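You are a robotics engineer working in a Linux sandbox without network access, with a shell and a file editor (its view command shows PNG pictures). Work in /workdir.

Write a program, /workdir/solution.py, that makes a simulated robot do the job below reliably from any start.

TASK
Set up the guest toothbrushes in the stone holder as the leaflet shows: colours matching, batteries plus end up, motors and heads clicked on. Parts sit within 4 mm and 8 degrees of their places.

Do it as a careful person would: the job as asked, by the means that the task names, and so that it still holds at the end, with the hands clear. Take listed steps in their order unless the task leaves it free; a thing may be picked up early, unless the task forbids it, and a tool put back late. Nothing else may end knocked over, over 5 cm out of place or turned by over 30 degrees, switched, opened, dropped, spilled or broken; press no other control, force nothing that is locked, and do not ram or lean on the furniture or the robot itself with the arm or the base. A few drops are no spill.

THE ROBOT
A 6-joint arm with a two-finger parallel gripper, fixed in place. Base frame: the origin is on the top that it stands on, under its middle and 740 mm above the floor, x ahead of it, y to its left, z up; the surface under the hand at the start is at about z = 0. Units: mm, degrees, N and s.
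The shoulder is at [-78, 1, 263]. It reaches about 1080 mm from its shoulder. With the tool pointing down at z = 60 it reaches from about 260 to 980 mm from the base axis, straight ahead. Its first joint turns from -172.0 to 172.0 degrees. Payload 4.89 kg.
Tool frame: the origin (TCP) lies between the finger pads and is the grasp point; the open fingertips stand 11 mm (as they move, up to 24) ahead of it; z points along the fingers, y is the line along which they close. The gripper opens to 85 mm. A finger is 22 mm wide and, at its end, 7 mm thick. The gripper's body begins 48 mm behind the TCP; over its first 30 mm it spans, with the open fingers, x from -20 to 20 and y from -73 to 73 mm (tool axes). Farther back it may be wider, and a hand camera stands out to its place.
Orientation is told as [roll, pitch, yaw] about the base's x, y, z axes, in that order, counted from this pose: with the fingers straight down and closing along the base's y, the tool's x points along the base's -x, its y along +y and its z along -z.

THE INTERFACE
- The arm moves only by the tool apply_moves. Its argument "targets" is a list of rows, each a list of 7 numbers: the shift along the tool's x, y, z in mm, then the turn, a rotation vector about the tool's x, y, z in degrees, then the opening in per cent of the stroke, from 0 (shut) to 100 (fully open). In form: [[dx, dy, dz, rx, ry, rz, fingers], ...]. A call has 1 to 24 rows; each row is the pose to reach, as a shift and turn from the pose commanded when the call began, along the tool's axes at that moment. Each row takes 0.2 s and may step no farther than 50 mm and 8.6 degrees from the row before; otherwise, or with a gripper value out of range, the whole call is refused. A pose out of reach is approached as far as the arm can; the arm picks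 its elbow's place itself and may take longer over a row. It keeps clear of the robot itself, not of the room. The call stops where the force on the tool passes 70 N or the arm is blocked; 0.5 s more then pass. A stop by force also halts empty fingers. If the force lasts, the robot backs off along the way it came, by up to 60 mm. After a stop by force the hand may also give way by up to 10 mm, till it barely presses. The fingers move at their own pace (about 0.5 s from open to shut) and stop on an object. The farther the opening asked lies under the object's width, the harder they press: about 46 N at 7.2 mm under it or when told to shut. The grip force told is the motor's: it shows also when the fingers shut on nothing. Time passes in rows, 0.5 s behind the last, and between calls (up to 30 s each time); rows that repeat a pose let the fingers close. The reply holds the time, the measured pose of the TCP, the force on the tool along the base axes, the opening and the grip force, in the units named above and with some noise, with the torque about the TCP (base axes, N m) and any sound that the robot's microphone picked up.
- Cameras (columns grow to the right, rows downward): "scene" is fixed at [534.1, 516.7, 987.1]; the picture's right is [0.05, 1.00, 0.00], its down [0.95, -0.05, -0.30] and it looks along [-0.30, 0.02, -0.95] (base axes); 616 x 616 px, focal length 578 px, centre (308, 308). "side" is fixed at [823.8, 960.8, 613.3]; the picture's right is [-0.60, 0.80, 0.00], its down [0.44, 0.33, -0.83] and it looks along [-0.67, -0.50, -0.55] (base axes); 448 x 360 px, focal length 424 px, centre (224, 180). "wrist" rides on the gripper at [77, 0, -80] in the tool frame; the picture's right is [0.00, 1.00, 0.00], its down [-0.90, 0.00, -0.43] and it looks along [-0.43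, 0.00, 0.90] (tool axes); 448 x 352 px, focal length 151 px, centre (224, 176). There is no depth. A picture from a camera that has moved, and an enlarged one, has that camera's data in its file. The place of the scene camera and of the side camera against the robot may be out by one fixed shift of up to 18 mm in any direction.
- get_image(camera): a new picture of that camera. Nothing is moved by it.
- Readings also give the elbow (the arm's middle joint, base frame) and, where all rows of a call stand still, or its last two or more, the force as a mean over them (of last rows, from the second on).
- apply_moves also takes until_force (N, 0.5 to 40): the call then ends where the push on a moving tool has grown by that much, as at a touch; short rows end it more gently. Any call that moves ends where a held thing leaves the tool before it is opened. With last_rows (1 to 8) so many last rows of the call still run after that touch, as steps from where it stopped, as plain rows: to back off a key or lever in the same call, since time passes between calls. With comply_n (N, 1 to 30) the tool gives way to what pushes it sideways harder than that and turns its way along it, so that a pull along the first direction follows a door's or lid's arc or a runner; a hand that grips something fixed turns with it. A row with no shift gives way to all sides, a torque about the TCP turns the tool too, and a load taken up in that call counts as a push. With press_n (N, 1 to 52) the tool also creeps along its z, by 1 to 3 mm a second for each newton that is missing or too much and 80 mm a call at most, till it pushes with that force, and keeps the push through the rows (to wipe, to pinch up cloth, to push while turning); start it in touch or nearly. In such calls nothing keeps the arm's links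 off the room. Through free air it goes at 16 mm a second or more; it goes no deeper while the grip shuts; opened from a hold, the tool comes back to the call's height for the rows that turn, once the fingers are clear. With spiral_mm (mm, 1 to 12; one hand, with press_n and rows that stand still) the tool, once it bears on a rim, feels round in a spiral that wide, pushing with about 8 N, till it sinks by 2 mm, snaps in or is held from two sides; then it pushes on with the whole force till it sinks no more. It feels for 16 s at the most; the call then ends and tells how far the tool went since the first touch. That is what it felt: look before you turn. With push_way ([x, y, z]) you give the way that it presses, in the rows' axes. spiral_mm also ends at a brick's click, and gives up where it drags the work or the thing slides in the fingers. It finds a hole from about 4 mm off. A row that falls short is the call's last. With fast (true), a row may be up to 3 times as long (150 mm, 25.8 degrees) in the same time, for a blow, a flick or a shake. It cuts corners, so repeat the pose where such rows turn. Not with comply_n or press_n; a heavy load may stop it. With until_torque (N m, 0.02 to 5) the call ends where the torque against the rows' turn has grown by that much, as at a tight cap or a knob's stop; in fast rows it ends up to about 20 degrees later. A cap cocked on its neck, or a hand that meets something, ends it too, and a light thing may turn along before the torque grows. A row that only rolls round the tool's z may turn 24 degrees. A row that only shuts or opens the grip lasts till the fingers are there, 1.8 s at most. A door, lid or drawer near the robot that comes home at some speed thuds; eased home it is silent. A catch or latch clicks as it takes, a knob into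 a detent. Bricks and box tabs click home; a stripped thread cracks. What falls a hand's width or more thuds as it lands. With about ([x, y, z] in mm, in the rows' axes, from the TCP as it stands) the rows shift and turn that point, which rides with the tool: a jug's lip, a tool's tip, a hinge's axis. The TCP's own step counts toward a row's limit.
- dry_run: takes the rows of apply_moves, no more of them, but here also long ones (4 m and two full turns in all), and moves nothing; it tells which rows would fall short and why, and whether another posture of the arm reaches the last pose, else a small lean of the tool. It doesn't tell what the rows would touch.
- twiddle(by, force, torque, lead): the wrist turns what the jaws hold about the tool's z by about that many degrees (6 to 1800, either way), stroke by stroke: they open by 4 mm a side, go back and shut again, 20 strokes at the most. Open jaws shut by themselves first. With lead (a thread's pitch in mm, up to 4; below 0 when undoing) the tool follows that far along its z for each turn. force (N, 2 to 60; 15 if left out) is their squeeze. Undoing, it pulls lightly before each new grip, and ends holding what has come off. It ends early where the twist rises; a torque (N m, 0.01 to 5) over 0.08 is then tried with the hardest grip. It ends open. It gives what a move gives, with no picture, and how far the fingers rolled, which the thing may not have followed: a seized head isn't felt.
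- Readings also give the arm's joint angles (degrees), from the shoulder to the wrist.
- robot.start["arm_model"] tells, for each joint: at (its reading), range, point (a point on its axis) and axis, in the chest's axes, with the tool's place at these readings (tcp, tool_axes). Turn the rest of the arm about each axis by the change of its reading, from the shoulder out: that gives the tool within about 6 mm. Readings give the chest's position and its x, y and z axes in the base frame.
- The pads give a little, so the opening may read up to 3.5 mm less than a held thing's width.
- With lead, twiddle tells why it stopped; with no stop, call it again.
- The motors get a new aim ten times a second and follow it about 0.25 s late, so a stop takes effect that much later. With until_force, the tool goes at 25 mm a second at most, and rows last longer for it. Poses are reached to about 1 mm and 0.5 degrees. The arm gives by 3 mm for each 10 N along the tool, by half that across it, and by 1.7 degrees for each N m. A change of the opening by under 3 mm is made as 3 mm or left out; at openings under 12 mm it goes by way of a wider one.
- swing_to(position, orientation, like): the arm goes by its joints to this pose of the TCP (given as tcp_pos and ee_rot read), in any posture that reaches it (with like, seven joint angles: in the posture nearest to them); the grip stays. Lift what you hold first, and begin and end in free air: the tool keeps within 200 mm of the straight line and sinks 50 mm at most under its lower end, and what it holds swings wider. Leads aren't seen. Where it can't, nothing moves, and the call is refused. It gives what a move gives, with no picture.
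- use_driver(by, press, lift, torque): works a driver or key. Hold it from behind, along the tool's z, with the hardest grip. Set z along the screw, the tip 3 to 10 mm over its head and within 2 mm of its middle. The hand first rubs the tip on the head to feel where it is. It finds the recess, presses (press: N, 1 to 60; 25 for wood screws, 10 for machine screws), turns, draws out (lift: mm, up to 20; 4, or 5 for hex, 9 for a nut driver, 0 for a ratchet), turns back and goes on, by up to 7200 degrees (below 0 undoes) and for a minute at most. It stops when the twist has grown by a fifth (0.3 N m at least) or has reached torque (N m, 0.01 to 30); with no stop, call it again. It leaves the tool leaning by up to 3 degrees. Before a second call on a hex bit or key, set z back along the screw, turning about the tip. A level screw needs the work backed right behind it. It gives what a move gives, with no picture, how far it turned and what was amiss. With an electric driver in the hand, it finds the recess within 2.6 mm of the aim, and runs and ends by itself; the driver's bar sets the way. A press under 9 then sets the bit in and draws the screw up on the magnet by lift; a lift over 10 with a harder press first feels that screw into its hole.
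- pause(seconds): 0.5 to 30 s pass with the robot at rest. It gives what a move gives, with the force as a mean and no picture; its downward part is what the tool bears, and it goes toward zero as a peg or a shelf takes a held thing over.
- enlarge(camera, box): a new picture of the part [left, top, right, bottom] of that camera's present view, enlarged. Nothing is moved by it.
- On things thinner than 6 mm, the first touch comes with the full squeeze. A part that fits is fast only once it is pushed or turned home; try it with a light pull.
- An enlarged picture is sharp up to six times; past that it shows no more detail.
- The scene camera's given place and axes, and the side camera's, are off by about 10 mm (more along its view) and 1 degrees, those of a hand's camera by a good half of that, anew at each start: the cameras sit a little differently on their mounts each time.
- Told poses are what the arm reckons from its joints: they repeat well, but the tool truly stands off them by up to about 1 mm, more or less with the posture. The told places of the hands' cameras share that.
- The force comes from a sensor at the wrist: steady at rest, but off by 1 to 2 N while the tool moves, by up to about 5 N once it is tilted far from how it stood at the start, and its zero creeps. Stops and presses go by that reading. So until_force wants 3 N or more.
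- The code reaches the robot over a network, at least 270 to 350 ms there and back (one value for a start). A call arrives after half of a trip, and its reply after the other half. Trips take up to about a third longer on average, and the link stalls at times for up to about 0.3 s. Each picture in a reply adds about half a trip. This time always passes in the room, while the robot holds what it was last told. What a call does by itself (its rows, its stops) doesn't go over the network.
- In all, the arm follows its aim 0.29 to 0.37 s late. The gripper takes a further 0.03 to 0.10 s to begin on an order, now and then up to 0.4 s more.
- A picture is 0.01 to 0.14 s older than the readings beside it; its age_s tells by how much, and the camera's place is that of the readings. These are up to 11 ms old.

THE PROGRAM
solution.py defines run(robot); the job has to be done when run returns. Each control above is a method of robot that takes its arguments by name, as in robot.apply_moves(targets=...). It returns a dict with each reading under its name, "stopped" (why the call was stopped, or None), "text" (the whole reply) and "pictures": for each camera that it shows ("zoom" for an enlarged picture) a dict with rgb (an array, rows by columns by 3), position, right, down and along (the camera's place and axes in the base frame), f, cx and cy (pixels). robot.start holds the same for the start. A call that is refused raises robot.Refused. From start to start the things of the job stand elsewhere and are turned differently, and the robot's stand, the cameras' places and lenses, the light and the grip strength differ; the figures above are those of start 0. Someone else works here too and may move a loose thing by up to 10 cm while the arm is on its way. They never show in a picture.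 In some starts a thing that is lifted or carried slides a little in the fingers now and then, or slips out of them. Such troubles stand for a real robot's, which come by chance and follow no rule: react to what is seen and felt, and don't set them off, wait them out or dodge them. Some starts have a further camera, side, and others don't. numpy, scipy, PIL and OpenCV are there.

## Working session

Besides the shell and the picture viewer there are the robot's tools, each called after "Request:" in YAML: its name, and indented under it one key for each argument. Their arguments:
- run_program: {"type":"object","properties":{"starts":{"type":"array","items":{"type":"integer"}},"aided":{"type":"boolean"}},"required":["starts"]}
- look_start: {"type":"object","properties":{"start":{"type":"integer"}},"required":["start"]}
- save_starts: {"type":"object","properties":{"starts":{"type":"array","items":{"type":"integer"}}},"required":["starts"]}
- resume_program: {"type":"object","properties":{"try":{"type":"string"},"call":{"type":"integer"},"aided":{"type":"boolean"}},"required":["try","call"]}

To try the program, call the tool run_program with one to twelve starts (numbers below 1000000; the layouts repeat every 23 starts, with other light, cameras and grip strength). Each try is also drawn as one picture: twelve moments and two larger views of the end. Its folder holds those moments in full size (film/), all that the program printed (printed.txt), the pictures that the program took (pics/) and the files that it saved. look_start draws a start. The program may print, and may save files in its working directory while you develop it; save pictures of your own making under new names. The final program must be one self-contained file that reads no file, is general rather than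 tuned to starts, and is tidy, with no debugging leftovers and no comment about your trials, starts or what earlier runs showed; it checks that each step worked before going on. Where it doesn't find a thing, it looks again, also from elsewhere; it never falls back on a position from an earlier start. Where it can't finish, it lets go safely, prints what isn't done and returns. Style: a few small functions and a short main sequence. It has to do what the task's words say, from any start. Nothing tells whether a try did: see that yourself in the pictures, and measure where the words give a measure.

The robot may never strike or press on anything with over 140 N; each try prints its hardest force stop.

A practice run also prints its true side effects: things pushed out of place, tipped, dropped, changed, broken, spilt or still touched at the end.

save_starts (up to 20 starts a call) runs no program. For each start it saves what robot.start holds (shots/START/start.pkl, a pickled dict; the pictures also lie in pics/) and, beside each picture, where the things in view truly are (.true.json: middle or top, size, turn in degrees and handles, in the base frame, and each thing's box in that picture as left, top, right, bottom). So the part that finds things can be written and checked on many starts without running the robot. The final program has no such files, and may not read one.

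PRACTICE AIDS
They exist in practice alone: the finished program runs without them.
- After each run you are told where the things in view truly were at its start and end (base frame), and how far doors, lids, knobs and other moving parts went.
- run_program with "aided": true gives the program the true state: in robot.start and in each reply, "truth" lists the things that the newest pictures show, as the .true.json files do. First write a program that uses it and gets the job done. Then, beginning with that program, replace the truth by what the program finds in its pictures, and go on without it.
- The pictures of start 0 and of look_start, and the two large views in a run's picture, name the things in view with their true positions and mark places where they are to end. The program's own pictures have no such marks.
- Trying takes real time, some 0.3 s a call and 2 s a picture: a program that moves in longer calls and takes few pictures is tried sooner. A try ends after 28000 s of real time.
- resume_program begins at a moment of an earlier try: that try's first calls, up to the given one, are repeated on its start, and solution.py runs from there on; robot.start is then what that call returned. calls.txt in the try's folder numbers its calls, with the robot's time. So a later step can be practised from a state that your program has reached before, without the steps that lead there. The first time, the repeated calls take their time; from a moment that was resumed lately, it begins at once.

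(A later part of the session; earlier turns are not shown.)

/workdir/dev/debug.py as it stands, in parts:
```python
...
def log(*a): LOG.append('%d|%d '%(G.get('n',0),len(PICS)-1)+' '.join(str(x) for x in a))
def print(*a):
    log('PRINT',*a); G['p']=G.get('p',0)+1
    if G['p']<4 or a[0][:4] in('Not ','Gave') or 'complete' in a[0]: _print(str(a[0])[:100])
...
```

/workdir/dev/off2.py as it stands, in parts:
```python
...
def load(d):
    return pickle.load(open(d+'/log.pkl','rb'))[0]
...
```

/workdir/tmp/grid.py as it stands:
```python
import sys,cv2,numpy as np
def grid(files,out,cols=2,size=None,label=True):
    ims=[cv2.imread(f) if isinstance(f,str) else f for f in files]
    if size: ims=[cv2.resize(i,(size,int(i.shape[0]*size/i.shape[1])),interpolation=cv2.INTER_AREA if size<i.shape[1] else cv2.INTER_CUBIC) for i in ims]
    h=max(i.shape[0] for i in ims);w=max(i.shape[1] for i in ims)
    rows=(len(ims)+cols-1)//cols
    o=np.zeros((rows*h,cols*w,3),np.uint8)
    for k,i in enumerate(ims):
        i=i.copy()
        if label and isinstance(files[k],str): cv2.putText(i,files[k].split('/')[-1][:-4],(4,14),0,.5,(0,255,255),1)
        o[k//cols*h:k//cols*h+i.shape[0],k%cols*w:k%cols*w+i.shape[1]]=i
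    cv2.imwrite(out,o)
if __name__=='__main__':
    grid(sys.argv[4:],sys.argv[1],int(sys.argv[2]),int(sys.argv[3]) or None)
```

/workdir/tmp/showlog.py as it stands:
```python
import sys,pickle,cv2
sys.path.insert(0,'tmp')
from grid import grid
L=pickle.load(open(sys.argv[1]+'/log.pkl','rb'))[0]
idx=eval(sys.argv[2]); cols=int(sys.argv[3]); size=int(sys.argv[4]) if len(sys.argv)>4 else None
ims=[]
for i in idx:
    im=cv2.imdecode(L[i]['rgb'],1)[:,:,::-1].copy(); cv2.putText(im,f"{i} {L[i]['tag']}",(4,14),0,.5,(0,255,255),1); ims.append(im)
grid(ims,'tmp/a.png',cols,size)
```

Request:
run_program:
  starts: [1,2,4,5,7,8,9,10,11,13]
  aided: true

```text
start 1: the program ran to its end; ended at 973 s after 614 calls; force stops 0; side effects: none; picture: runs/016_start1/film.png
truly, at the start (base frame, mm): stone holder middle [391.0, 374.0, 19.0], turned -179.0 degrees; brush handle middle [144.0, 616.0, 34.0], turned 15.0 degrees; battery middle [368.0, 744.0, 25.0], turned -101.0 degrees; brush handle middle [303.0, 536.0, 34.0], turned -96.0 degrees; battery middle [101.0, 618.0, 25.0], turned -40.0 degrees; travel toothpaste middle [133.0, 757.0, 49.0], turned -68.0 degrees; rinsing cup middle [229.0, 475.0, 38.0], turned -22.0 degrees; brush motor middle [457.0, 252.0, 14.0], turned -126.0 degrees; brush head middle [252.0, 785.0, 58.0], turned 118.0 degrees; brush motor middle [206.0, 372.0, 14.0], turned -132.0 degrees; brush head middle [231.0, 825.0, 58.0], turned 118.0 degrees; leaflet middle [-57.0, 580.0, 133.0], turned 92.0 degrees
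truly, at the end (base frame, mm): stone holder middle [391.0, 374.0, 19.0], turned -179.0 degrees; brush handle middle [481.0, 376.0, 42.0], turned -60.0 degrees; battery middle [481.0, 376.0, 63.0], turned -173.0 degrees; brush handle middle [423.0, 374.0, 42.0], turned -138.0 degrees; battery middle [423.0, 374.0, 63.0], turned -114.0 degrees; travel toothpaste middle [369.0, 374.0, 71.0], turned -178.0 degrees; rinsing cup middle [310.0, 373.0, 60.0], turned -52.0 degrees; brush motor middle [481.0, 376.0, 111.0], turned -179.0 degrees; brush head middle [481.0, 378.0, 178.0], turned -180.0 degrees; brush motor middle [423.0, 374.0, 111.0], turned 180.0 degrees; brush head middle [423.0, 377.0, 178.0], turned 180.0 degrees
The battery for the teal handle: the fingers did not close on it.
The battery for the teal handle: the fingers did not close on it.
The set is complete.

start 2: the program ran to its end; ended at 131 s after 31 calls; force stops 0; side effects: none; picture: runs/016_start2/film.png
truly, at the start (base frame, mm): stone holder middle [359.0, 417.0, 19.0], turned 35.0 degrees; brush handle middle [99.0, 610.0, 34.0], turned 137.0 degrees; battery middle [199.0, 628.0, 25.0], turned -132.0 degrees; brush handle middle [335.0, 157.0, 34.0], turned -47.0 degrees; battery middle [254.0, 575.0, 25.0], turned 100.0 degrees; travel toothpaste middle [332.0, 716.0, 49.0], turned 69.0 degrees; rinsing cup middle [170.0, 466.0, 38.0], turned -62.0 degrees; brush motor middle [175.0, 356.0, 14.0], turned -128.0 degrees; brush head middle [151.0, 801.0, 58.0], turned 82.0 degrees; brush motor middle [229.0, 247.0, 14.0], turned 26.0 degrees; brush head middle [157.0, 846.0, 58.0], turned 82.0 degrees
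truly, at the end (base frame, mm): stone holder middle [359.0, 417.0, 19.0], turned 35.0 degrees; brush handle middle [99.0, 610.0, 34.0], turned 137.0 degrees; battery middle [199.0, 628.0, 25.0], turned -132.0 degrees; brush handle middle [335.0, 157.0, 34.0], turned -47.0 degrees; battery middle [254.0, 575.0, 25.0], turned 100.0 degrees; travel toothpaste middle [332.0, 716.0, 49.0], turned 69.0 degrees; rinsing cup middle [170.0, 466.0, 38.0], turned -62.0 degrees; brush motor middle [175.0, 356.0, 14.0], turned -128.0 degrees; brush head middle [151.0, 801.0, 58.0], turned 82.0 degrees; brush motor middle [229.0, 247.0, 14.0], turned 26.0 degrees; brush head middle [157.0, 846.0, 58.0], turned 82.0 degrees; peg block middle [145.0, 778.0, 16.0], turned 82.0 degrees; leaflet middle [-59.0, 586.0, 133.0], turned 93.0 degrees
Gave up: Trouble('there is no clear way')
Not done: teal handle, orange handle, battery for the teal handle, battery for the orange handle, te

start 4: the program ran to its end; ended at 212 s after 41 calls; force stops 0; side effects: none; picture: runs/016_start4/film.png
truly, at the start (base frame, mm): stone holder middle [224.0, 479.0, 19.0], turned -92.0 degrees; brush handle middle [337.0, 457.0, 34.0], turned 71.0 degrees; battery middle [135.0, 858.0, 25.0], turned 4.0 degrees; brush handle middle [106.0, 357.0, 34.0], turned 71.0 degrees; battery middle [108.0, 597.0, 25.0], turned 177.0 degrees; travel toothpaste middle [365.0, 755.0, 49.0], turned -112.0 degrees; rinsing cup middle [358.0, 589.0, 38.0], turned 72.0 degrees; brush motor middle [85.0, 499.0, 14.0], turned -65.0 degrees; brush head middle [250.0, 727.0, 58.0], turned 86.0 degrees; brush motor middle [116.0, 237.0, 14.0], turned 7.0 degrees; brush head middle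 [253.0, 773.0, 58.0], turned 86.0 degrees; peg block middle [246.0, 704.0, 16.0], turned 86.0 degrees; leaflet middle [-109.0, 446.0, 133.0], turned 82.0 degrees
truly, at the end (base frame, mm): stone holder middle [224.0, 479.0, 19.0], turned -92.0 degrees; brush handle middle [337.0, 457.0, 34.0], turned 71.0 degrees; battery middle [135.0, 858.0, 25.0], turned 4.0 degrees; brush handle middle [106.0, 357.0, 34.0], turned 71.0 degrees; battery middle [108.0, 597.0, 25.0], turned 177.0 degrees; travel toothpaste middle [365.0, 755.0, 49.0], turned -112.0 degrees; rinsing cup middle [358.0, 589.0, 38.0], turned 72.0 degrees; brush motor middle [85.0, 499.0, 14.0], turned -65.0 degrees; brush head middle [250.0, 727.0, 58.0], turned 86.0 degrees; brush motor middle [116.0, 237.0, 14.0], turned 7.0 degrees; brush head middle [253.0, 773.0, 58.0], turned 86.0 degrees
Gave up: Missing('holder or leaflet')
Not done: teal handle, orange handle, battery for the teal handle, battery for the orange handle, te

start 5: the program ran to its end; ended at 935 s after 642 calls; force stops 0; side effects: none; picture: runs/016_start5/film.png
truly, at the start (base frame, mm): stone holder middle [234.0, 533.0, 19.0], turned 9.0 degrees; brush handle middle [260.0, 169.0, 34.0], turned -136.0 degrees; battery middle [203.0, 680.0, 25.0], turned -138.0 degrees; brush handle middle [213.0, 364.0, 34.0], turned -23.0 degrees; battery middle [53.0, 642.0, 25.0], turned 42.0 degrees; travel toothpaste middle [269.0, 873.0, 49.0], turned -162.0 degrees; rinsing cup middle [42.0, 770.0, 38.0], turned 72.0 degrees; brush motor middle [271.0, 253.0, 14.0], turned -31.0 degrees; brush head middle [143.0, 827.0, 58.0], turned 87.0 degrees; brush motor middle [-14.0, 313.0, 14.0],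 turned -31.0 degrees; brush head middle [146.0, 872.0, 58.0], turned 87.0 degrees
truly, at the end (base frame, mm): stone holder middle [234.0, 533.0, 19.0], turned 9.0 degrees; brush handle middle [146.0, 519.0, 42.0], turned -130.0 degrees; battery middle [145.0, 520.0, 63.0], turned -124.0 degrees; brush handle middle [202.0, 528.0, 42.0], turned -15.0 degrees; battery middle [202.0, 529.0, 63.0], turned 22.0 degrees; travel toothpaste middle [255.0, 537.0, 71.0], turned 8.0 degrees; rinsing cup middle [314.0, 546.0, 60.0], turned 69.0 degrees; brush motor middle [146.0, 519.0, 111.0], turned 9.0 degrees; brush head middle [146.0, 517.0, 178.0], turned 8.0 degrees; brush motor middle [202.0, 528.0, 111.0], turned 10.0 degrees; brush head middle [202.0, 526.0, 178.0], turned 8.0 degrees; peg block middle [140.0, 803.0, 16.0], turned 87.0 degrees
The set is complete.

start 7: the program ran to its end; ended at 194 s after 44 calls; force stops 0; side effects: none; picture: runs/016_start7/film.png
truly, at the start (base frame, mm): stone holder middle [275.0, 644.0, 19.0], turned 178.0 degrees; brush handle middle [113.0, 322.0, 34.0], turned 6.0 degrees; battery middle [347.0, 752.0, 25.0], turned -1.0 degrees; brush handle middle [48.0, 436.0, 34.0], turned -46.0 degrees; battery middle [109.0, 478.0, 25.0], turned 7.0 degrees; travel toothpaste middle [84.0, 643.0, 49.0], turned 98.0 degrees; rinsing cup middle [33.0, 753.0, 38.0], turned -75.0 degrees; brush motor middle [388.0, 317.0, 14.0], turned 136.0 degrees; brush head middle [147.0, 836.0, 58.0], turned 81.0 degrees; brush motor middle [230.0, 378.0, 14.0], turned 156.0 degrees; brush head middle [154.0, 882.0, 58.0], turned 81.0 degrees
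truly, at the end (base frame, mm): stone holder middle [275.0, 644.0, 19.0], turned 178.0 degrees; brush handle middle [113.0, 322.0, 34.0], turned 6.0 degrees; battery middle [347.0, 752.0, 25.0], turned -1.0 degrees; brush handle middle [48.0, 436.0, 34.0], turned -46.0 degrees; battery middle [109.0, 478.0, 25.0], turned 7.0 degrees; travel toothpaste middle [84.0, 643.0, 49.0], turned 98.0 degrees; rinsing cup middle [33.0, 753.0, 38.0], turned -75.0 degrees; brush motor middle [388.0, 317.0, 14.0], turned 136.0 degrees; brush head middle [147.0, 836.0, 58.0], turned 81.0 degrees; brush motor middle [230.0, 378.0, 14.0], turned 156.0 degrees; brush head middle [154.0, 882.0, 58.0], turned 81.0 degrees
Gave up: Missing('holder or leaflet')
Not done: teal handle, orange handle, battery for the teal handle, battery for the orange handle, te

start 8: the program ran to its end; ended at 6111 s after 3713 calls; force stops 0; side effects: none; picture: runs/016_start8/film.png
truly, at the start (base frame, mm): stone holder middle [318.0, 418.0, 19.0], turned 102.0 degrees; brush handle middle [33.0, 568.0, 34.0], turned 28.0 degrees; battery middle [377.0, 857.0, 25.0], turned 148.0 degrees; brush handle middle [81.0, 318.0, 34.0], turned -67.0 degrees; battery middle [135.0, 904.0, 25.0], turned -94.0 degrees; travel toothpaste middle [122.0, 519.0, 49.0], turned 96.0 degrees; rinsing cup middle [360.0, 658.0, 38.0], turned -5.0 degrees; brush motor middle [166.0, 284.0, 14.0], turned 148.0 degrees; brush head middle [189.0, 799.0, 58.0], turned 102.0 degrees; brush motor middle [192.0, 456.0, 14.0], turned -124.0 degrees; brush head middle [180.0, 844.0, 58.0], turned 102.0 degrees
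truly, at the end (base frame, mm): stone holder middle [318.0, 418.0, 19.0], turned 102.0 degrees; brush handle middle [337.0, 331.0, 42.0], turned -18.0 degrees; battery middle [337.0, 330.0, 63.0], turned 48.0 degrees; brush handle middle [326.0, 387.0, 42.0], turned -79.0 degrees; battery middle [326.0, 386.0, 63.0], turned 150.0 degrees; travel toothpaste middle [122.0, 519.0, 49.0], turned 96.0 degrees; rinsing cup middle [360.0, 658.0, 38.0], turned -5.0 degrees; brush motor middle [159.0, 264.0, 14.0], turned -125.0 degrees; brush head middle [189.0, 799.0, 58.0], turned 102.0 degrees; brush motor middle [192.0, 456.0, 14.0], turned -124.0 degrees; brush head middle [180.0, 844.0, 58.0], turned 102.0 degrees
The teal motor: it slipped out of the fingers.
The teal motor: the teal motor is not clearly seen.
The teal motor: the teal motor is not clearly seen.
Not done: teal motor, orange motor, teal head, orange head, toothpaste, cup

start 9: the program ran to its end; ended at 925 s after 610 calls; force stops 0; side effects: none; picture: runs/016_start9/film.png
truly, at the start (base frame, mm): stone holder middle [136.0, 454.0, 19.0], turned -104.0 degrees; brush handle middle [325.0, 374.0, 34.0], turned 98.0 degrees; battery middle [90.0, 782.0, 25.0], turned -8.0 degrees; brush handle middle [330.0, 503.0, 34.0], turned 88.0 degrees; battery middle [351.0, 663.0, 25.0], turned -74.0 degrees; travel toothpaste middle [166.0, 901.0, 49.0], turned -122.0 degrees; rinsing cup middle [79.0, 713.0, 38.0], turned 160.0 degrees; brush motor middle [218.0, 286.0, 14.0], turned 2.0 degrees; brush head middle [183.0, 789.0, 58.0], turned 87.0 degrees; brush motor middle [363.0, 288.0, 14.0], turned -157.0 degrees; brush head middle [185.0, 835.0, 58.0], turned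 87.0 degrees; leaflet middle [-100.0, 486.0, 133.0], turned 84.0 degrees
truly, at the end (base frame, mm): stone holder middle [136.0, 454.0, 19.0], turned -104.0 degrees; brush handle middle [158.0, 541.0, 42.0], turned 99.0 degrees; battery middle [144.0, 486.0, 63.0], turned -71.0 degrees; brush handle middle [144.0, 485.0, 42.0], turned 90.0 degrees; battery middle [158.0, 541.0, 63.0], turned -87.0 degrees; travel toothpaste middle [130.0, 432.0, 71.0], turned -105.0 degrees; rinsing cup middle [115.0, 376.0, 60.0], turned 98.0 degrees; brush motor middle [158.0, 541.0, 111.0], turned -105.0 degrees; brush head middle [156.0, 542.0, 178.0], turned -105.0 degrees; brush motor middle [144.0, 485.0, 111.0], turned -105.0 degrees; brush head middle [142.0, 486.0, 178.0], turned -105.0 degrees; leaflet middle [-100.0, 486.0, 133.0], turned 84.0 degrees; peg block middle [179.0, 766.0, 16.0], turned 87.0 degrees
The battery for the teal handle: the fingers did not close on it.
The battery for the orange handle: the fingers did not close on it.
The set is complete.

start 10: the program ran to its end; ended at 925 s after 609 calls; force stops 0; side effects: none; picture: runs/016_start10/film.png
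truly, at the start (base frame, mm): stone holder middle [180.0, 554.0, 19.0], turned -10.0 degrees; brush handle middle [373.0, 470.0, 34.0], turned -125.0 degrees; battery middle [407.0, 589.0, 25.0], turned -156.0 degrees; brush handle middle [160.0, 359.0, 34.0], turned -156.0 degrees; battery middle [326.0, 889.0, 25.0], turned -154.0 degrees; travel toothpaste middle [164.0, 437.0, 49.0], turned 22.0 degrees; rinsing cup middle [25.0, 710.0, 38.0], turned 45.0 degrees; brush motor middle [311.0, 313.0, 14.0], turned -9.0 degrees; brush head middle [237.0, 833.0, 58.0], turned 76.0 degrees; brush motor middle [260.0, 421.0, 14.0], turned 30.0 degrees; brush head middle [248.0, 877.0, 58.0], turned 76.0 degrees
truly, at the end (base frame, mm): stone holder middle [180.0, 554.0, 19.0], turned -10.0 degrees; brush handle middle [92.0, 570.0, 42.0], turned -115.0 degrees; battery middle [149.0, 560.0, 63.0], turned -154.0 degrees; brush handle middle [149.0, 560.0, 42.0], turned -159.0 degrees; battery middle [91.0, 570.0, 63.0], turned 139.0 degrees; travel toothpaste middle [202.0, 550.0, 71.0], turned -9.0 degrees; rinsing cup middle [260.0, 540.0, 60.0], turned 20.0 degrees; brush motor middle [92.0, 570.0, 111.0], turned -10.0 degrees; brush head middle [91.0, 568.0, 178.0], turned -10.0 degrees; brush motor middle [149.0, 560.0, 111.0], turned -11.0 degrees; brush head middle [148.0, 558.0, 178.0], turned -8.0 degrees; peg block middle [230.0, 811.0, 16.0], turned 76.0 degrees; leaflet middle [-91.0, 427.0, 133.0], turned 94.0 degrees
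The set is complete.

start 11: the program ran to its end; ended at 1289 s after 786 calls; force stops 0; side effects: none; picture: runs/016_start11/film.png
truly, at the start (base frame, mm): stone holder middle [180.0, 370.0, 19.0], turned 180.0 degrees; brush handle middle [261.0, 471.0, 34.0], turned -67.0 degrees; battery middle [4.0, 600.0, 25.0], turned -121.0 degrees; brush handle middle [396.0, 391.0, 34.0], turned 34.0 degrees; battery middle [314.0, 855.0, 25.0], turned 95.0 degrees; travel toothpaste middle [367.0, 779.0, 49.0], turned -141.0 degrees; rinsing cup middle [291.0, 643.0, 38.0], turned 39.0 degrees; brush motor middle [21.0, 524.0, 14.0], turned 30.0 degrees; brush head middle [110.0, 719.0, 58.0], turned 59.0 degrees; brush motor middle [59.0, 472.0, 14.0], turned 55.0 degrees; brush head middle [134.0, 759.0, 58.0], turned 59.0 degrees; peg block middle [97.0, 701.0, 16.0], turned 59.0 degrees
truly, at the end (base frame, mm): stone holder middle [180.0, 370.0, 19.0], turned 180.0 degrees; brush handle middle [271.0, 370.0, 42.0], turned -79.0 degrees; battery middle [272.0, 370.0, 63.0], turned -163.0 degrees; brush handle middle [213.0, 371.0, 42.0], turned 38.0 degrees; battery middle [213.0, 370.0, 63.0], turned 107.0 degrees; travel toothpaste middle [158.0, 371.0, 71.0], turned 180.0 degrees; rinsing cup middle [99.0, 371.0, 60.0], turned 22.0 degrees; brush motor middle [271.0, 370.0, 111.0], turned 177.0 degrees; brush head middle [271.0, 372.0, 178.0], turned 179.0 degrees; brush motor middle [213.0, 371.0, 111.0], turned 179.0 degrees; brush head middle [213.0, 373.0, 178.0], turned 179.0 degrees; leaflet middle [-153.0, 519.0, 133.0], turned 86.0 degrees; peg block middle [97.0, 701.0, 16.0], turned 59.0 degrees
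The teal motor: it slipped out of the fingers.
The teal motor: the teal motor is not clearly seen.
The teal motor: the teal motor is not clearly seen.
The set is complete.

start 13: the program ran to its end; ended at 1047 s after 696 calls; force stops 0; side effects: none; picture: runs/016_start13/film.png
truly, at the start (base frame, mm): stone holder middle [496.0, -182.0, 19.0], turned -6.0 degrees; brush handle middle [664.0, -233.0, 34.0], turned 10.0 degrees; battery middle [740.0, -231.0, 25.0], turned 51.0 degrees; brush handle middle [331.0, -281.0, 34.0], turned -126.0 degrees; battery middle [424.0, -246.0, 25.0], turned 24.0 degrees; travel toothpaste middle [514.0, -75.0, 49.0], turned -151.0 degrees; rinsing cup middle [777.0, -380.0, 38.0], turned -73.0 degrees; brush motor middle [374.0, -78.0, 14.0], turned 145.0 degrees; brush head middle [764.0, -130.0, 58.0], turned -13.0 degrees; brush motor middle [413.0, -355.0, 14.0], turned -118.0 degrees; brush head middle [809.0, -140.0, 58.0], turned -13.0 degrees; peg block middle [742.0, -123.0, 16.0], turned -13.0 degrees
truly, at the end (base frame, mm): stone holder middle [496.0, -182.0, 19.0], turned -6.0 degrees; brush handle middle [407.0, -174.0, 42.0], turned 0.0 degrees; battery middle [464.0, -180.0, 63.0], turned 40.0 degrees; brush handle middle [465.0, -180.0, 42.0], turned -100.0 degrees; battery middle [407.0, -174.0, 63.0], turned 27.0 degrees; travel toothpaste middle [519.0, -185.0, 71.0], turned 174.0 degrees; rinsing cup middle [577.0, -190.0, 60.0], turned -96.0 degrees; brush motor middle [407.0, -174.0, 111.0], turned -5.0 degrees; brush head middle [407.0, -176.0, 178.0], turned -6.0 degrees; brush motor middle [465.0, -180.0, 111.0], turned -6.0 degrees; brush head middle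 [464.0, -182.0, 178.0], turned -5.0 degrees; peg block middle [742.0, -123.0, 16.0], turned -13.0 degrees; leaflet middle [581.0, 139.0, 133.0], turned -4.0 degrees
The teal motor: the fingers did not close on it.
The toothpaste: it is not clearly seen in the fingers.
The set is complete.
```

```bash
cd /workdir; for s in 2 4 7; do echo == $s; cut -c1-170 runs/016_start$s/log.txt | head -12; done; for s in 1 5 8 9 10 11 13; do echo == $s; grep -h "held shift" runs/016_start$s/log.txt | awk '{if ($4>1.8) print}' | cut -c1-170; tail -1 runs/016_start$s/log.txt; done
```

```text
== 2
4|1 recognise holder None 0.35 
8|4 recognise holder None 0.1 
12|7 recognise holder None 0.12 
16|10 recognise holder None 0.13 
20|13 recognise holder None 0.18 
24|16 recognise holder None 0.1 
27|18 recognise holder None 0.43 
30|20 recognise holder None 0.35 
30|20 PRINT Gave up: Trouble('there is no clear way')
31|20 PRINT Not done: teal handle, orange handle, battery for the teal handle, battery for the orange handle, teal motor, orange motor, teal head, orange head, toothpaste
31|20 cpu 89 wall 285
== 4
4|1 recognise holder None 0.42 
8|4 recognise holder None 0.14 
12|7 recognise holder None 0.13 
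16|10 recognise holder None 0.18 
20|13 recognise holder None 0.15 
23|15 recognise holder None 0.37 
27|18 recognise holder None 0.27 
30|20 recognise holder None 0.4 
33|22 recognise holder None 0.39 
36|24 recognise holder None 0.47 
40|26 recognise holder None 0.47 
40|26 PRINT Gave up: Missing('holder or leaflet')
== 7
5|2 recognise holder None 0.14 
9|5 recognise holder None 0.12 
12|7 recognise holder None 0.48 
16|10 recognise holder None 0 
19|12 recognise holder None 0.47 
22|14 recognise holder None 0.5 
26|17 recognise holder None 0.13 
29|19 recognise holder None 0.47 
32|21 recognise holder None 0.47 
36|24 recognise holder None 0.27 
39|26 recognise holder None 0.53 
43|29 recognise holder None 0.44 
== 1
614|157 cpu 71 wall 839
== 5
642|155 cpu 71 wall 838
== 8
3713|1203 cpu 630 wall 3840
== 9
610|157 cpu 71 wall 826
== 10
609|155 cpu 73 wall 838
== 11
786|207 cpu 136 wall 1097
== 13
696|171 cpu 71 wall 903
```

```bash
cd /workdir && for s in 1 9 13 11; do echo == $s; grep -h -B3 -A2 "PRINT The [^s]" runs/016_start$s/log.txt | cut -c1-150; done; echo == 8; grep -h -B4 -A12 "slipped" runs/016_start8/log.txt | cut -c1-150
```

```text
== 1
181|65 PLAN battery for the teal handle h 45 lean 10 room 2.1 20.0 goal (481.7 375.8 38.0 | tilt 0.0 yaw -74.5)
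184|66  track battery for the teal handle (482.7 379.0 38.5 | tilt 3.8 yaw -74.9) q0.72 err [ 1.9  1.5 -0.1] yaw -173.0 tilt 0
186|67  track battery for the teal handle (482.6 378.9 38.5 | tilt 3.8 yaw -74.8) q0.71 err [ 1.8  1.5 -0.1] yaw -173.0 tilt 0
191|67 PRINT The battery for the teal handle: the fingers did not close on it.
198|69 inspect battery for the teal handle True (481.4 380.4 38.7 | tilt 5.2 yaw -68.7) q0.72 err [1.2 2.1 0.1] yaw -173.0 tilt 0
199|70 PLAN battery for the teal handle h 45 lean 10 room 2.2 20.0 goal (481.7 375.8 38.0 | tilt 0.0 yaw -74.5)
203|71  track battery for the teal handle (481.3 379.5 38.7 | tilt 5.2 yaw -68.7) q0.58 err [1.1 1.2 0.1] yaw -173.0 tilt 0
205|72  track battery for the teal handle (481.1 379.4 38.7 | tilt 5.2 yaw -68.6) q0.57 err [0.9 1.1 0.1] yaw -173.0 tilt 0
214|72 PRINT The battery for the teal handle: the fingers did not close on it.
221|74 inspect battery for the teal handle True (481.3 374.8 38.3 | tilt 1.3 yaw -71.2) q0.70 err [ 1.1  0.3 -0.2] yaw -173.0 tilt 0
227|76 inspect battery for the orange handle True (101.5 618.8 0.0 | tilt 0.0 yaw 2.0) q0.84 err [ 0.5  0.8 -0.5] yaw -40.0 tilt 0
== 9
173|62 PLAN battery for the teal handle h 45 lean 10 room 2.0 20.0 goal (158.1 540.9 38.0 | tilt 0.0 yaw -14.6)
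177|63  track battery for the teal handle (163.3 539.8 38.4 | tilt 6.2 yaw -12.9) q0.68 err [ 1.7  0.3 -0.3] yaw -87.0 tilt 0
179|64  track battery for the teal handle (163.6 539.7 38.4 | tilt 6.2 yaw -13.0) q0.65 err [ 2.   0.2 -0.3] yaw -87.0 tilt 0
186|64 PRINT The battery for the teal handle: the fingers did not close on it.
193|66 inspect battery for the teal handle True (158.6 541.1 38.2 | tilt 1.6 yaw -14.4) q0.73 err [ 0.5  0.4 -0.3] yaw -87.0 tilt 0
200|68 inspect battery for the orange handle True (89.7 781.8 0.0 | tilt 0.0 yaw 0.9) q0.92 err [-0.3 -0.2 -0.5] yaw -8.0 tilt 0
--
230|76 PLAN battery for the orange handle h 45 lean 10 room 2.1 20.0 goal (143.9 484.6 38.0 | tilt 0.0 yaw -59.6)
233|77  track battery for the orange handle (146.7 487.5 38.3 | tilt 4.5 yaw -59.2) q0.71 err [ 1.3  1.2 -0.2] yaw -71.0 tilt 0
235|78  track battery for the orange handle (146.7 487.7 38.3 | tilt 4.5 yaw -59.2) q0.71 err [ 1.3  1.4 -0.2] yaw -71.0 tilt 0
244|78 PRINT The battery for the orange handle: the fingers did not close on it.
251|80 inspect battery for the orange handle True (142.8 487.3 38.8 | tilt 3.4 yaw -55.8) q0.77 err [-0.3  1.1  0.2] yaw -71.0 tilt 0
258|82 inspect teal motor True (173.2 283.0 15.3 | tilt 90.9 yaw 2.3) q0.85 err [ 0.1 -0.7  0.6] yaw 2.0 tilt 91
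== 13
283|83 PLAN teal motor h 20 lean 40 room 20.0 20.0 goal (560.0 -320.0 0.0 | tilt 0.0 yaw 60.0)
289|84  track teal motor (558.6 -322.8 14.5 | tilt 90.9 yaw 149.6) q0.85 err [ 0.5 -0.4 -0.1] yaw -124.0 tilt 91
291|85  track teal motor (558.4 -322.6 14.5 | tilt 90.9 yaw 149.7) q0.84 err [ 0.4 -0.3 -0.1] yaw -124.0 tilt 91
296|85 PRINT The teal motor: the fingers did not close on it.
315|90 inspect teal motor True (558.3 -322.8 14.7 | tilt 90.8 yaw 149.7) q0.78 err [ 0.2 -0.6  0.1] yaw -124.0 tilt 91
316|91 PLAN teal motor h 20 lean 50 room 20.0 20.0 goal (560.0 -320.0 0.0 | tilt 0.0 yaw 30.0)
--
587|147  track toothpaste (513.8 -74.9 0.0 | tilt 0.0 yaw 27.9) q0.82 err [-0.2  0.1 -0.4] yaw -151.0 tilt 0
595|147  took 10.9 26.6 [25.5  0.2 82. ] [-19.9  -0.2 -53.7]
600|149  track holder (496.2 -182.6 0.0 | tilt 0.0 yaw -5.6) q0.94 err [ 0.2 -0.6  0. ] yaw -6.0 tilt 0
601|150 PRINT The toothpaste: it is not clearly seen in the fingers.
605|151  held shift 0.9 [25.8 -0.6 81.9] [-20.2   0.  -53.6] 10.9 [94, 41, 50] 51 err [-0.2  0.6 -0.4] yaw -179.0 tilt 1
607|151  stop stopped in row 6: touch pos None [525.8, -320.5, 85.9] [-0.1, -0.1, -0.1] 10.9
== 11
210|69  track teal motor (-17.5 500.5 14.5 | tilt 90.8 yaw 30.5) q0.86 err [ 0.1 -0.3 -0.1] yaw 30.0 tilt 91
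218|69  took 27.5 40.4 [15.1 -0.1 31.4] [-44.    0.3 -36.7]
219|69  stop stopped in row 4: the held thing left the tool; the commanded pose is now the measured one None [10.9, 515.8, 150.1] [-0.1, 0.6, 0.1] 18.
219|69 PRINT The teal motor: it slipped out of the fingers.
224|71 recognise teal motor (-42.6 499.7 15.1 | tilt 90.6 yaw 36.2) 0.9 err [-0.  -0.1  0.6] yaw 127.0 tilt 91
241|76 inspect teal motor False (-42.5 499.6 14.7 | tilt 91.0 yaw 36.3) q0.76 err [ 0.  -0.1 -0.1] yaw 127.0 tilt 91
--
260|83 inspect teal motor False (-42.3 499.1 14.4 | tilt 90.7 yaw 36.3) q0.75 err [ 0.2 -0.6 -0.3] yaw 127.0 tilt 91
265|85 recognise teal motor (-41.5 499.9 15.1 | tilt 90.7 yaw 36.3) 0.88 err [1.1 0.1 0.6] yaw 127.0 tilt 91
288|90 inspect teal motor False (-42.6 499.6 14.7 | tilt 90.8 yaw 36.2) q0.76 err [-0.1 -0.2  0. ] yaw 127.0 tilt 91
288|90 PRINT The teal motor: the teal motor is not clearly seen.
293|92 recognise teal motor (-42.6 499.5 13.8 | tilt 90.7 yaw 36.2) 0.83 err [-0.  -0.2 -0.7] yaw 127.0 tilt 91
311|97 inspect teal motor False (-42.5 499.3 14.9 | tilt 91.0 yaw 36.1) q0.73 err [ 0.1 -0.5 -0. ] yaw 127.0 tilt 91
--
333|104 inspect teal motor False (-42.5 499.3 14.6 | tilt 90.6 yaw 36.2) q0.71 err [ 0.1 -0.5  0.1] yaw 127.0 tilt 91
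337|106 recognise teal motor (-42.3 499.9 15.3 | tilt 90.8 yaw 36.2) 0.88 err [0.3 0.1 0.7] yaw 127.0 tilt 91
355|111 inspect teal motor False (-42.4 499.1 14.6 | tilt 91.0 yaw 36.1) q0.73 err [ 0.2 -0.8 -0.3] yaw 127.0 tilt 91
355|111 PRINT The teal motor: the teal motor is not clearly seen.
360|113 recognise teal motor (-42.2 499.5 15.2 | tilt 90.3 yaw 36.4) 0.86 err [ 0.2 -0.1  1. ] yaw 127.0 tilt 91
377|118 inspect teal motor False (-42.2 499.4 14.5 | tilt 90.9 yaw 36.3) q0.72 err [ 0.3 -0.3 -0.3] yaw 127.0 tilt 91
--
403|125 inspect teal motor False (-42.7 499.8 14.6 | tilt 90.9 yaw 36.1) q0.68 err [-0.1 -0.  -0.2] yaw 127.0 tilt 91
407|127 recognise teal motor (-41.8 499.9 15.0 | tilt 90.5 yaw 36.3) 0.89 err [0.7 0.1 0.6] yaw 127.0 tilt 91
425|132 inspect teal motor False (-42.6 499.9 14.6 | tilt 90.9 yaw 35.9) q0.69 err [ 0.1 -0.1 -0.2] yaw 127.0 tilt 91
425|132 PRINT The teal motor: the teal motor is not clearly seen.
431|134 recognise teal motor (-42.8 499.1 14.8 | tilt 90.4 yaw 36.5) 0.84 err [-0.3 -0.5  0.5] yaw 127.0 tilt 91
448|139 inspect teal motor True (-42.6 499.0 14.7 | tilt 91.1 yaw 36.3) q0.72 err [-0.4 -0.2  0.3] yaw 127.0 tilt 91
== 8
275|106  track teal motor (203.6 260.1 14.0 | tilt 90.8 yaw 148.1) q0.89 err [-0.8 -0.4 -0.5] yaw 148.0 tilt 91
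277|107  track teal motor (203.6 260.2 14.0 | tilt 90.8 yaw 148.1) q0.89 err [-0.8 -0.4 -0.5] yaw 148.0 tilt 91
281|107  took 27.5 37.4 [13.4 -0.1 38.6] [-37.1   0.3 -43.7]
282|107  stop stopped in row 4: the held thing left the tool; the commanded pose is now the measured one None [171.5, 281.3, 136.0] [-1.6, 0.8, -0.1] 
282|107 PRINT The teal motor: it slipped out of the fingers.
287|109 recognise teal motor (195.9 237.9 14.4 | tilt 90.7 yaw 145.0) 0.85 err [ 0.3  0.  -0.2] yaw -125.0 tilt 91
304|114 inspect teal motor False (195.8 237.7 14.1 | tilt 90.8 yaw 144.8) q0.81 err [ 0.3  0.  -0.5] yaw -125.0 tilt 91
308|116 recognise teal motor (196.1 237.9 14.4 | tilt 90.6 yaw 144.8) 0.84 err [ 0.5  0.2 -0.1] yaw -125.0 tilt 91
325|121 inspect teal motor False (195.8 237.9 14.8 | tilt 91.0 yaw 145.0) q0.75 err [ 0.2  0.  -0.1] yaw -125.0 tilt 91
329|123 recognise teal motor (195.4 237.8 14.5 | tilt 90.7 yaw 144.9) 0.86 err [-0.2  0.  -0.1] yaw -125.0 tilt 91
347|128 inspect teal motor False (195.7 237.7 14.3 | tilt 91.0 yaw 145.0) q0.82 err [ 0.1 -0.1 -0.5] yaw -125.0 tilt 91
347|128 PRINT The teal motor: the teal motor is not clearly seen.
352|130 recognise teal motor (196.0 237.5 14.4 | tilt 90.8 yaw 145.0) 0.86 err [ 0.4 -0.3 -0.3] yaw -125.0 tilt 91
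369|135 inspect teal motor False (195.8 237.8 14.6 | tilt 91.0 yaw 145.1) q0.82 err [ 0.1 -0.1 -0.3] yaw -125.0 tilt 91
373|137 recognise teal motor (195.8 237.6 14.4 | tilt 91.2 yaw 145.0) 0.83 err [ 0.2 -0.3 -0.5] yaw -125.0 tilt 91
389|142 inspect teal motor False (195.7 237.8 14.5 | tilt 91.0 yaw 145.0) q0.84 err [ 0.1 -0.  -0.4] yaw -125.0 tilt 91
394|144 recognise teal motor (196.0 237.8 14.3 | tilt 91.1 yaw 145.1) 0.79 err [ 0.3 -0.  -0.5] yaw -125.0 tilt 91
```

```bash
cd /workdir && grep -h -B11 "^283|83 PLAN" runs/016_start13/log.txt | cut -c1-170; cat > tmp/calls.py <<'EOF'
import sys,pickle,numpy as np
np.set_printoptions(precision=1,suppress=True,linewidth=200)
C=pickle.load(open(sys.argv[1]+'/log.pkl','rb'))[1]
for n in eval(sys.argv[2]):
    k,kw,o=C[n-1]; t=kw.get('targets')
    print(n,k,t and len(t),t and np.array(t[-1]),{a:b for a,b in kw.items() if a not in('targets','camera','box')},o.get('tcp_pos'),o.get('ee_rot'),o.get('contact_force'),o.get('gripper_width'),o.get('grip_force'),str(o.get('stopped'))[:40],o.get('heard'))
EOF
python3 tmp/calls.py runs/016_start13 "range(292,298)"; python3 tmp/calls.py runs/016_start8 "range(279,285)";python3 tmp/calls.py runs/016_start11 "range(217,222)"; python3 tmp/showlog.py runs/016_start13 "[76,77,78,79,85,150]" 6 300; cp tmp/a.png tmp/b1.png;  python3 tmp/showlog.py runs/016_start8 "[107,109,110,111,112,113]" 6 300; cp tmp/a.png tmp/b2.png; python3 tmp/showlog.py runs/016_start2 "[0,1,3,4,17,18]" 6 300; cp tmp/a.png tmp/b3.png; python3 tmp/showlog.py runs/016_start7 "[0,1,2,6,7,26]" 6 300; cp tmp/a.png tmp/b4.png; python3 tmp/showlog.py runs/016_start9 "[59,60,63,73,74,77]" 6 300; cp tmp/a.png tmp/b5.png; python3 -c "
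import cv2,numpy as np
cv2.imwrite('tmp/a.png',np.vstack([cv2.imread(f'tmp/b{i}.png') for i in range(1,6)]))"
```

```text
220|68  let go (464.6 -180.2 41.4 | tilt 0.4 yaw -6.1) [-0.6, 1.0, 1.3]
228|70 inspect battery for the orange handle True (464.8 -181.8 38.3 | tilt 1.9 yaw -3.7) q0.75 err [ 0.6 -1.1 -0.2] yaw 40.0 tilt 0
234|72 inspect teal motor True (410.3 -104.3 14.5 | tilt 90.9 yaw 144.8) q0.91 err [-0.8 -0.7 -0.2] yaw 145.0 tilt 91
235|73 PLAN teal motor h 20 lean 90 room 3.2 20.0 goal (560.0 -320.0 14.1 | tilt 90.0 yaw 150.0)
241|74  track teal motor (410.3 -104.6 14.5 | tilt 90.9 yaw 144.7) q0.92 err [-0.7 -0.9 -0.2] yaw 145.0 tilt 91
243|75  track teal motor (410.2 -104.5 14.5 | tilt 90.9 yaw 144.6) q0.92 err [-0.7 -0.8 -0.2] yaw 145.0 tilt 91
251|75  took 27.7 45.2 [-19.7  -0.1  13.2] [57.3  0.2  0. ]
257|77  held shift 0.5 [-19.7  -0.3  13.7] [57.3  0.4 -0.1] 27.7 [83, 62, 31] 83 err [-0.4 -0.8  0.3] yaw -121.0 tilt 90
259|77  stop stopped in row 6: touch pos None [543.0, -310.5, 27.4] [-0.1, -0.3, 0.3] 27.7
259|77  let go (560.1 -320.3 13.8 | tilt 90.0 yaw 150.0) [-0.1, -0.3, 0.3]
282|82 inspect teal motor True (558.3 -322.9 14.5 | tilt 90.9 yaw 149.8) q0.79 err [ 0.2 -0.6 -0.1] yaw -124.0 tilt 91
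283|83 PLAN teal motor h 20 lean 40 room 20.0 20.0 goal (560.0 -320.0 0.0 | tilt 0.0 yaw 60.0)
292 apply_moves 1 [-3.2  0.7  2.3  0.   0.2 -0.3 45.9] {} [525.2, -305.5, 65.0] [-12.0, 50.3, 140.3] [-0.1, 0.7, -0.3] 38.3 0.1 None None
293 apply_moves 1 [-2.   0.3  1.4  0.3 -0.   0.1 45.9] {} [525.2, -305.5, 62.1] [-12.9, 50.4, 140.0] [-0.3, 1.3, -0.3] 38.3 0.0 None None
294 apply_moves 7 [-26.1   4.8  20.8  -0.4  -0.2  -0.1  45.9] {'until_force': 8} [525.1, -305.0, 52.0] [-12.9, 50.4, 140.0] [0.2, 1.6, -0.1] 38.3 0.0 None None
295 apply_moves 2 [ 0.   0.   0.   0.   0.   0.  21.2] {} [525.1, -304.9, 51.9] [-12.9, 50.4, 140.0] [-0.1, 1.7, 0.1] 18.5 0.0 None None
296 apply_moves 2 [ 0.   0.   0.   0.   0.   0.  45.9] {} [525.1, -304.9, 51.9] [-12.9, 50.4, 140.0] [-0.1, 1.7, 0.3] 39.3 0.0 None None
297 apply_moves 3 [ 65.6 -12.1 -52.9  -0.   -0.   -0.   45.9] {} [524.9, -305.3, 137.3] [-12.9, 50.3, 140.0] [0.0, 1.1, -0.8] 39.3 0.1 None None
279 apply_moves 1 [-1.8 -0.1  2.2 -0.1 -0.2  0.2 45.9] {} [172.9, 281.8, 62.1] [13.1, 50.3, 158.3] [-1.2, 1.3, 0.3] 39.5 0.1 None None
280 apply_moves 7 [-26.4  -4.9  21.1  -0.1  -0.2   0.1  45.9] {'until_force': 8} [172.2, 282.0, 27.9] [13.0, 49.8, 157.7] [-1.2, 1.1, 0.3] 39.5 0.0 None None
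281 apply_moves 2 [ 0.   0.   0.   0.   0.   0.  21.2] {} [172.1, 282.0, 28.1] [13.0, 49.8, 157.7] [-1.4, 1.0, 0.8] 27.5 37.4 None None
282 apply_moves 4 [ 95.8  18.2 -78.9   0.    0.    0.   21.2] {} [171.5, 281.3, 136.0] [12.8, 49.7, 157.6] [-1.6, 0.8, -0.1] 17.5 0.1 stopped in row 4: the held thing left th None
283 apply_moves 1 [ 7.6  1.4 -6.3  0.   0.   0.  21.2] {} [171.5, 281.7, 146.0] [12.9, 49.8, 157.6] [-1.4, 1.4, -0.4] 17.5 0.1 None None
284 apply_moves 8 [  59.  -101.  -108.7  -34.7  -24.1   33.    21.2] {} [194.9, 404.6, 245.4] [14.3, 33.0, 107.6] [-0.3, -0.5, 0.6] 17.5 0.0 None None
217 apply_moves 7 [-21.8  -2.3  25.8  -0.3  -0.2  -0.   45.9] {'until_force': 8} [10.6, 515.7, 28.4] [4.9, 40.7, 33.4] [0.6, 0.5, 0.9] 39.6 0.1 None None
218 apply_moves 2 [ 0.   0.   0.   0.   0.   0.  21.2] {} [10.6, 515.7, 28.4] [4.9, 40.6, 33.3] [0.4, 0.5, 0.9] 27.5 40.4 None None
219 apply_moves 4 [ 85.7   8.5 -99.6   0.   -0.   -0.   21.2] {} [10.9, 515.8, 150.1] [5.0, 40.5, 33.3] [-0.1, 0.6, 0.1] 18.4 0.1 stopped in row 4: the held thing left th None
220 apply_moves 1 [ 6.5  0.7 -7.6 -0.   0.  -0.  21.2] {} [10.7, 515.8, 160.4] [5.0, 40.6, 33.4] [0.2, 0.4, 0.3] 18.4 0.0 None None
221 apply_moves 6 [  -9.4  157.7 -148.2    5.6  -37.     3.9   21.2] {} [25.0, 698.0, 277.0] [-3.1, 3.6, 28.2] [0.1, 0.5, 0.2] 18.4 0.0 None None
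```

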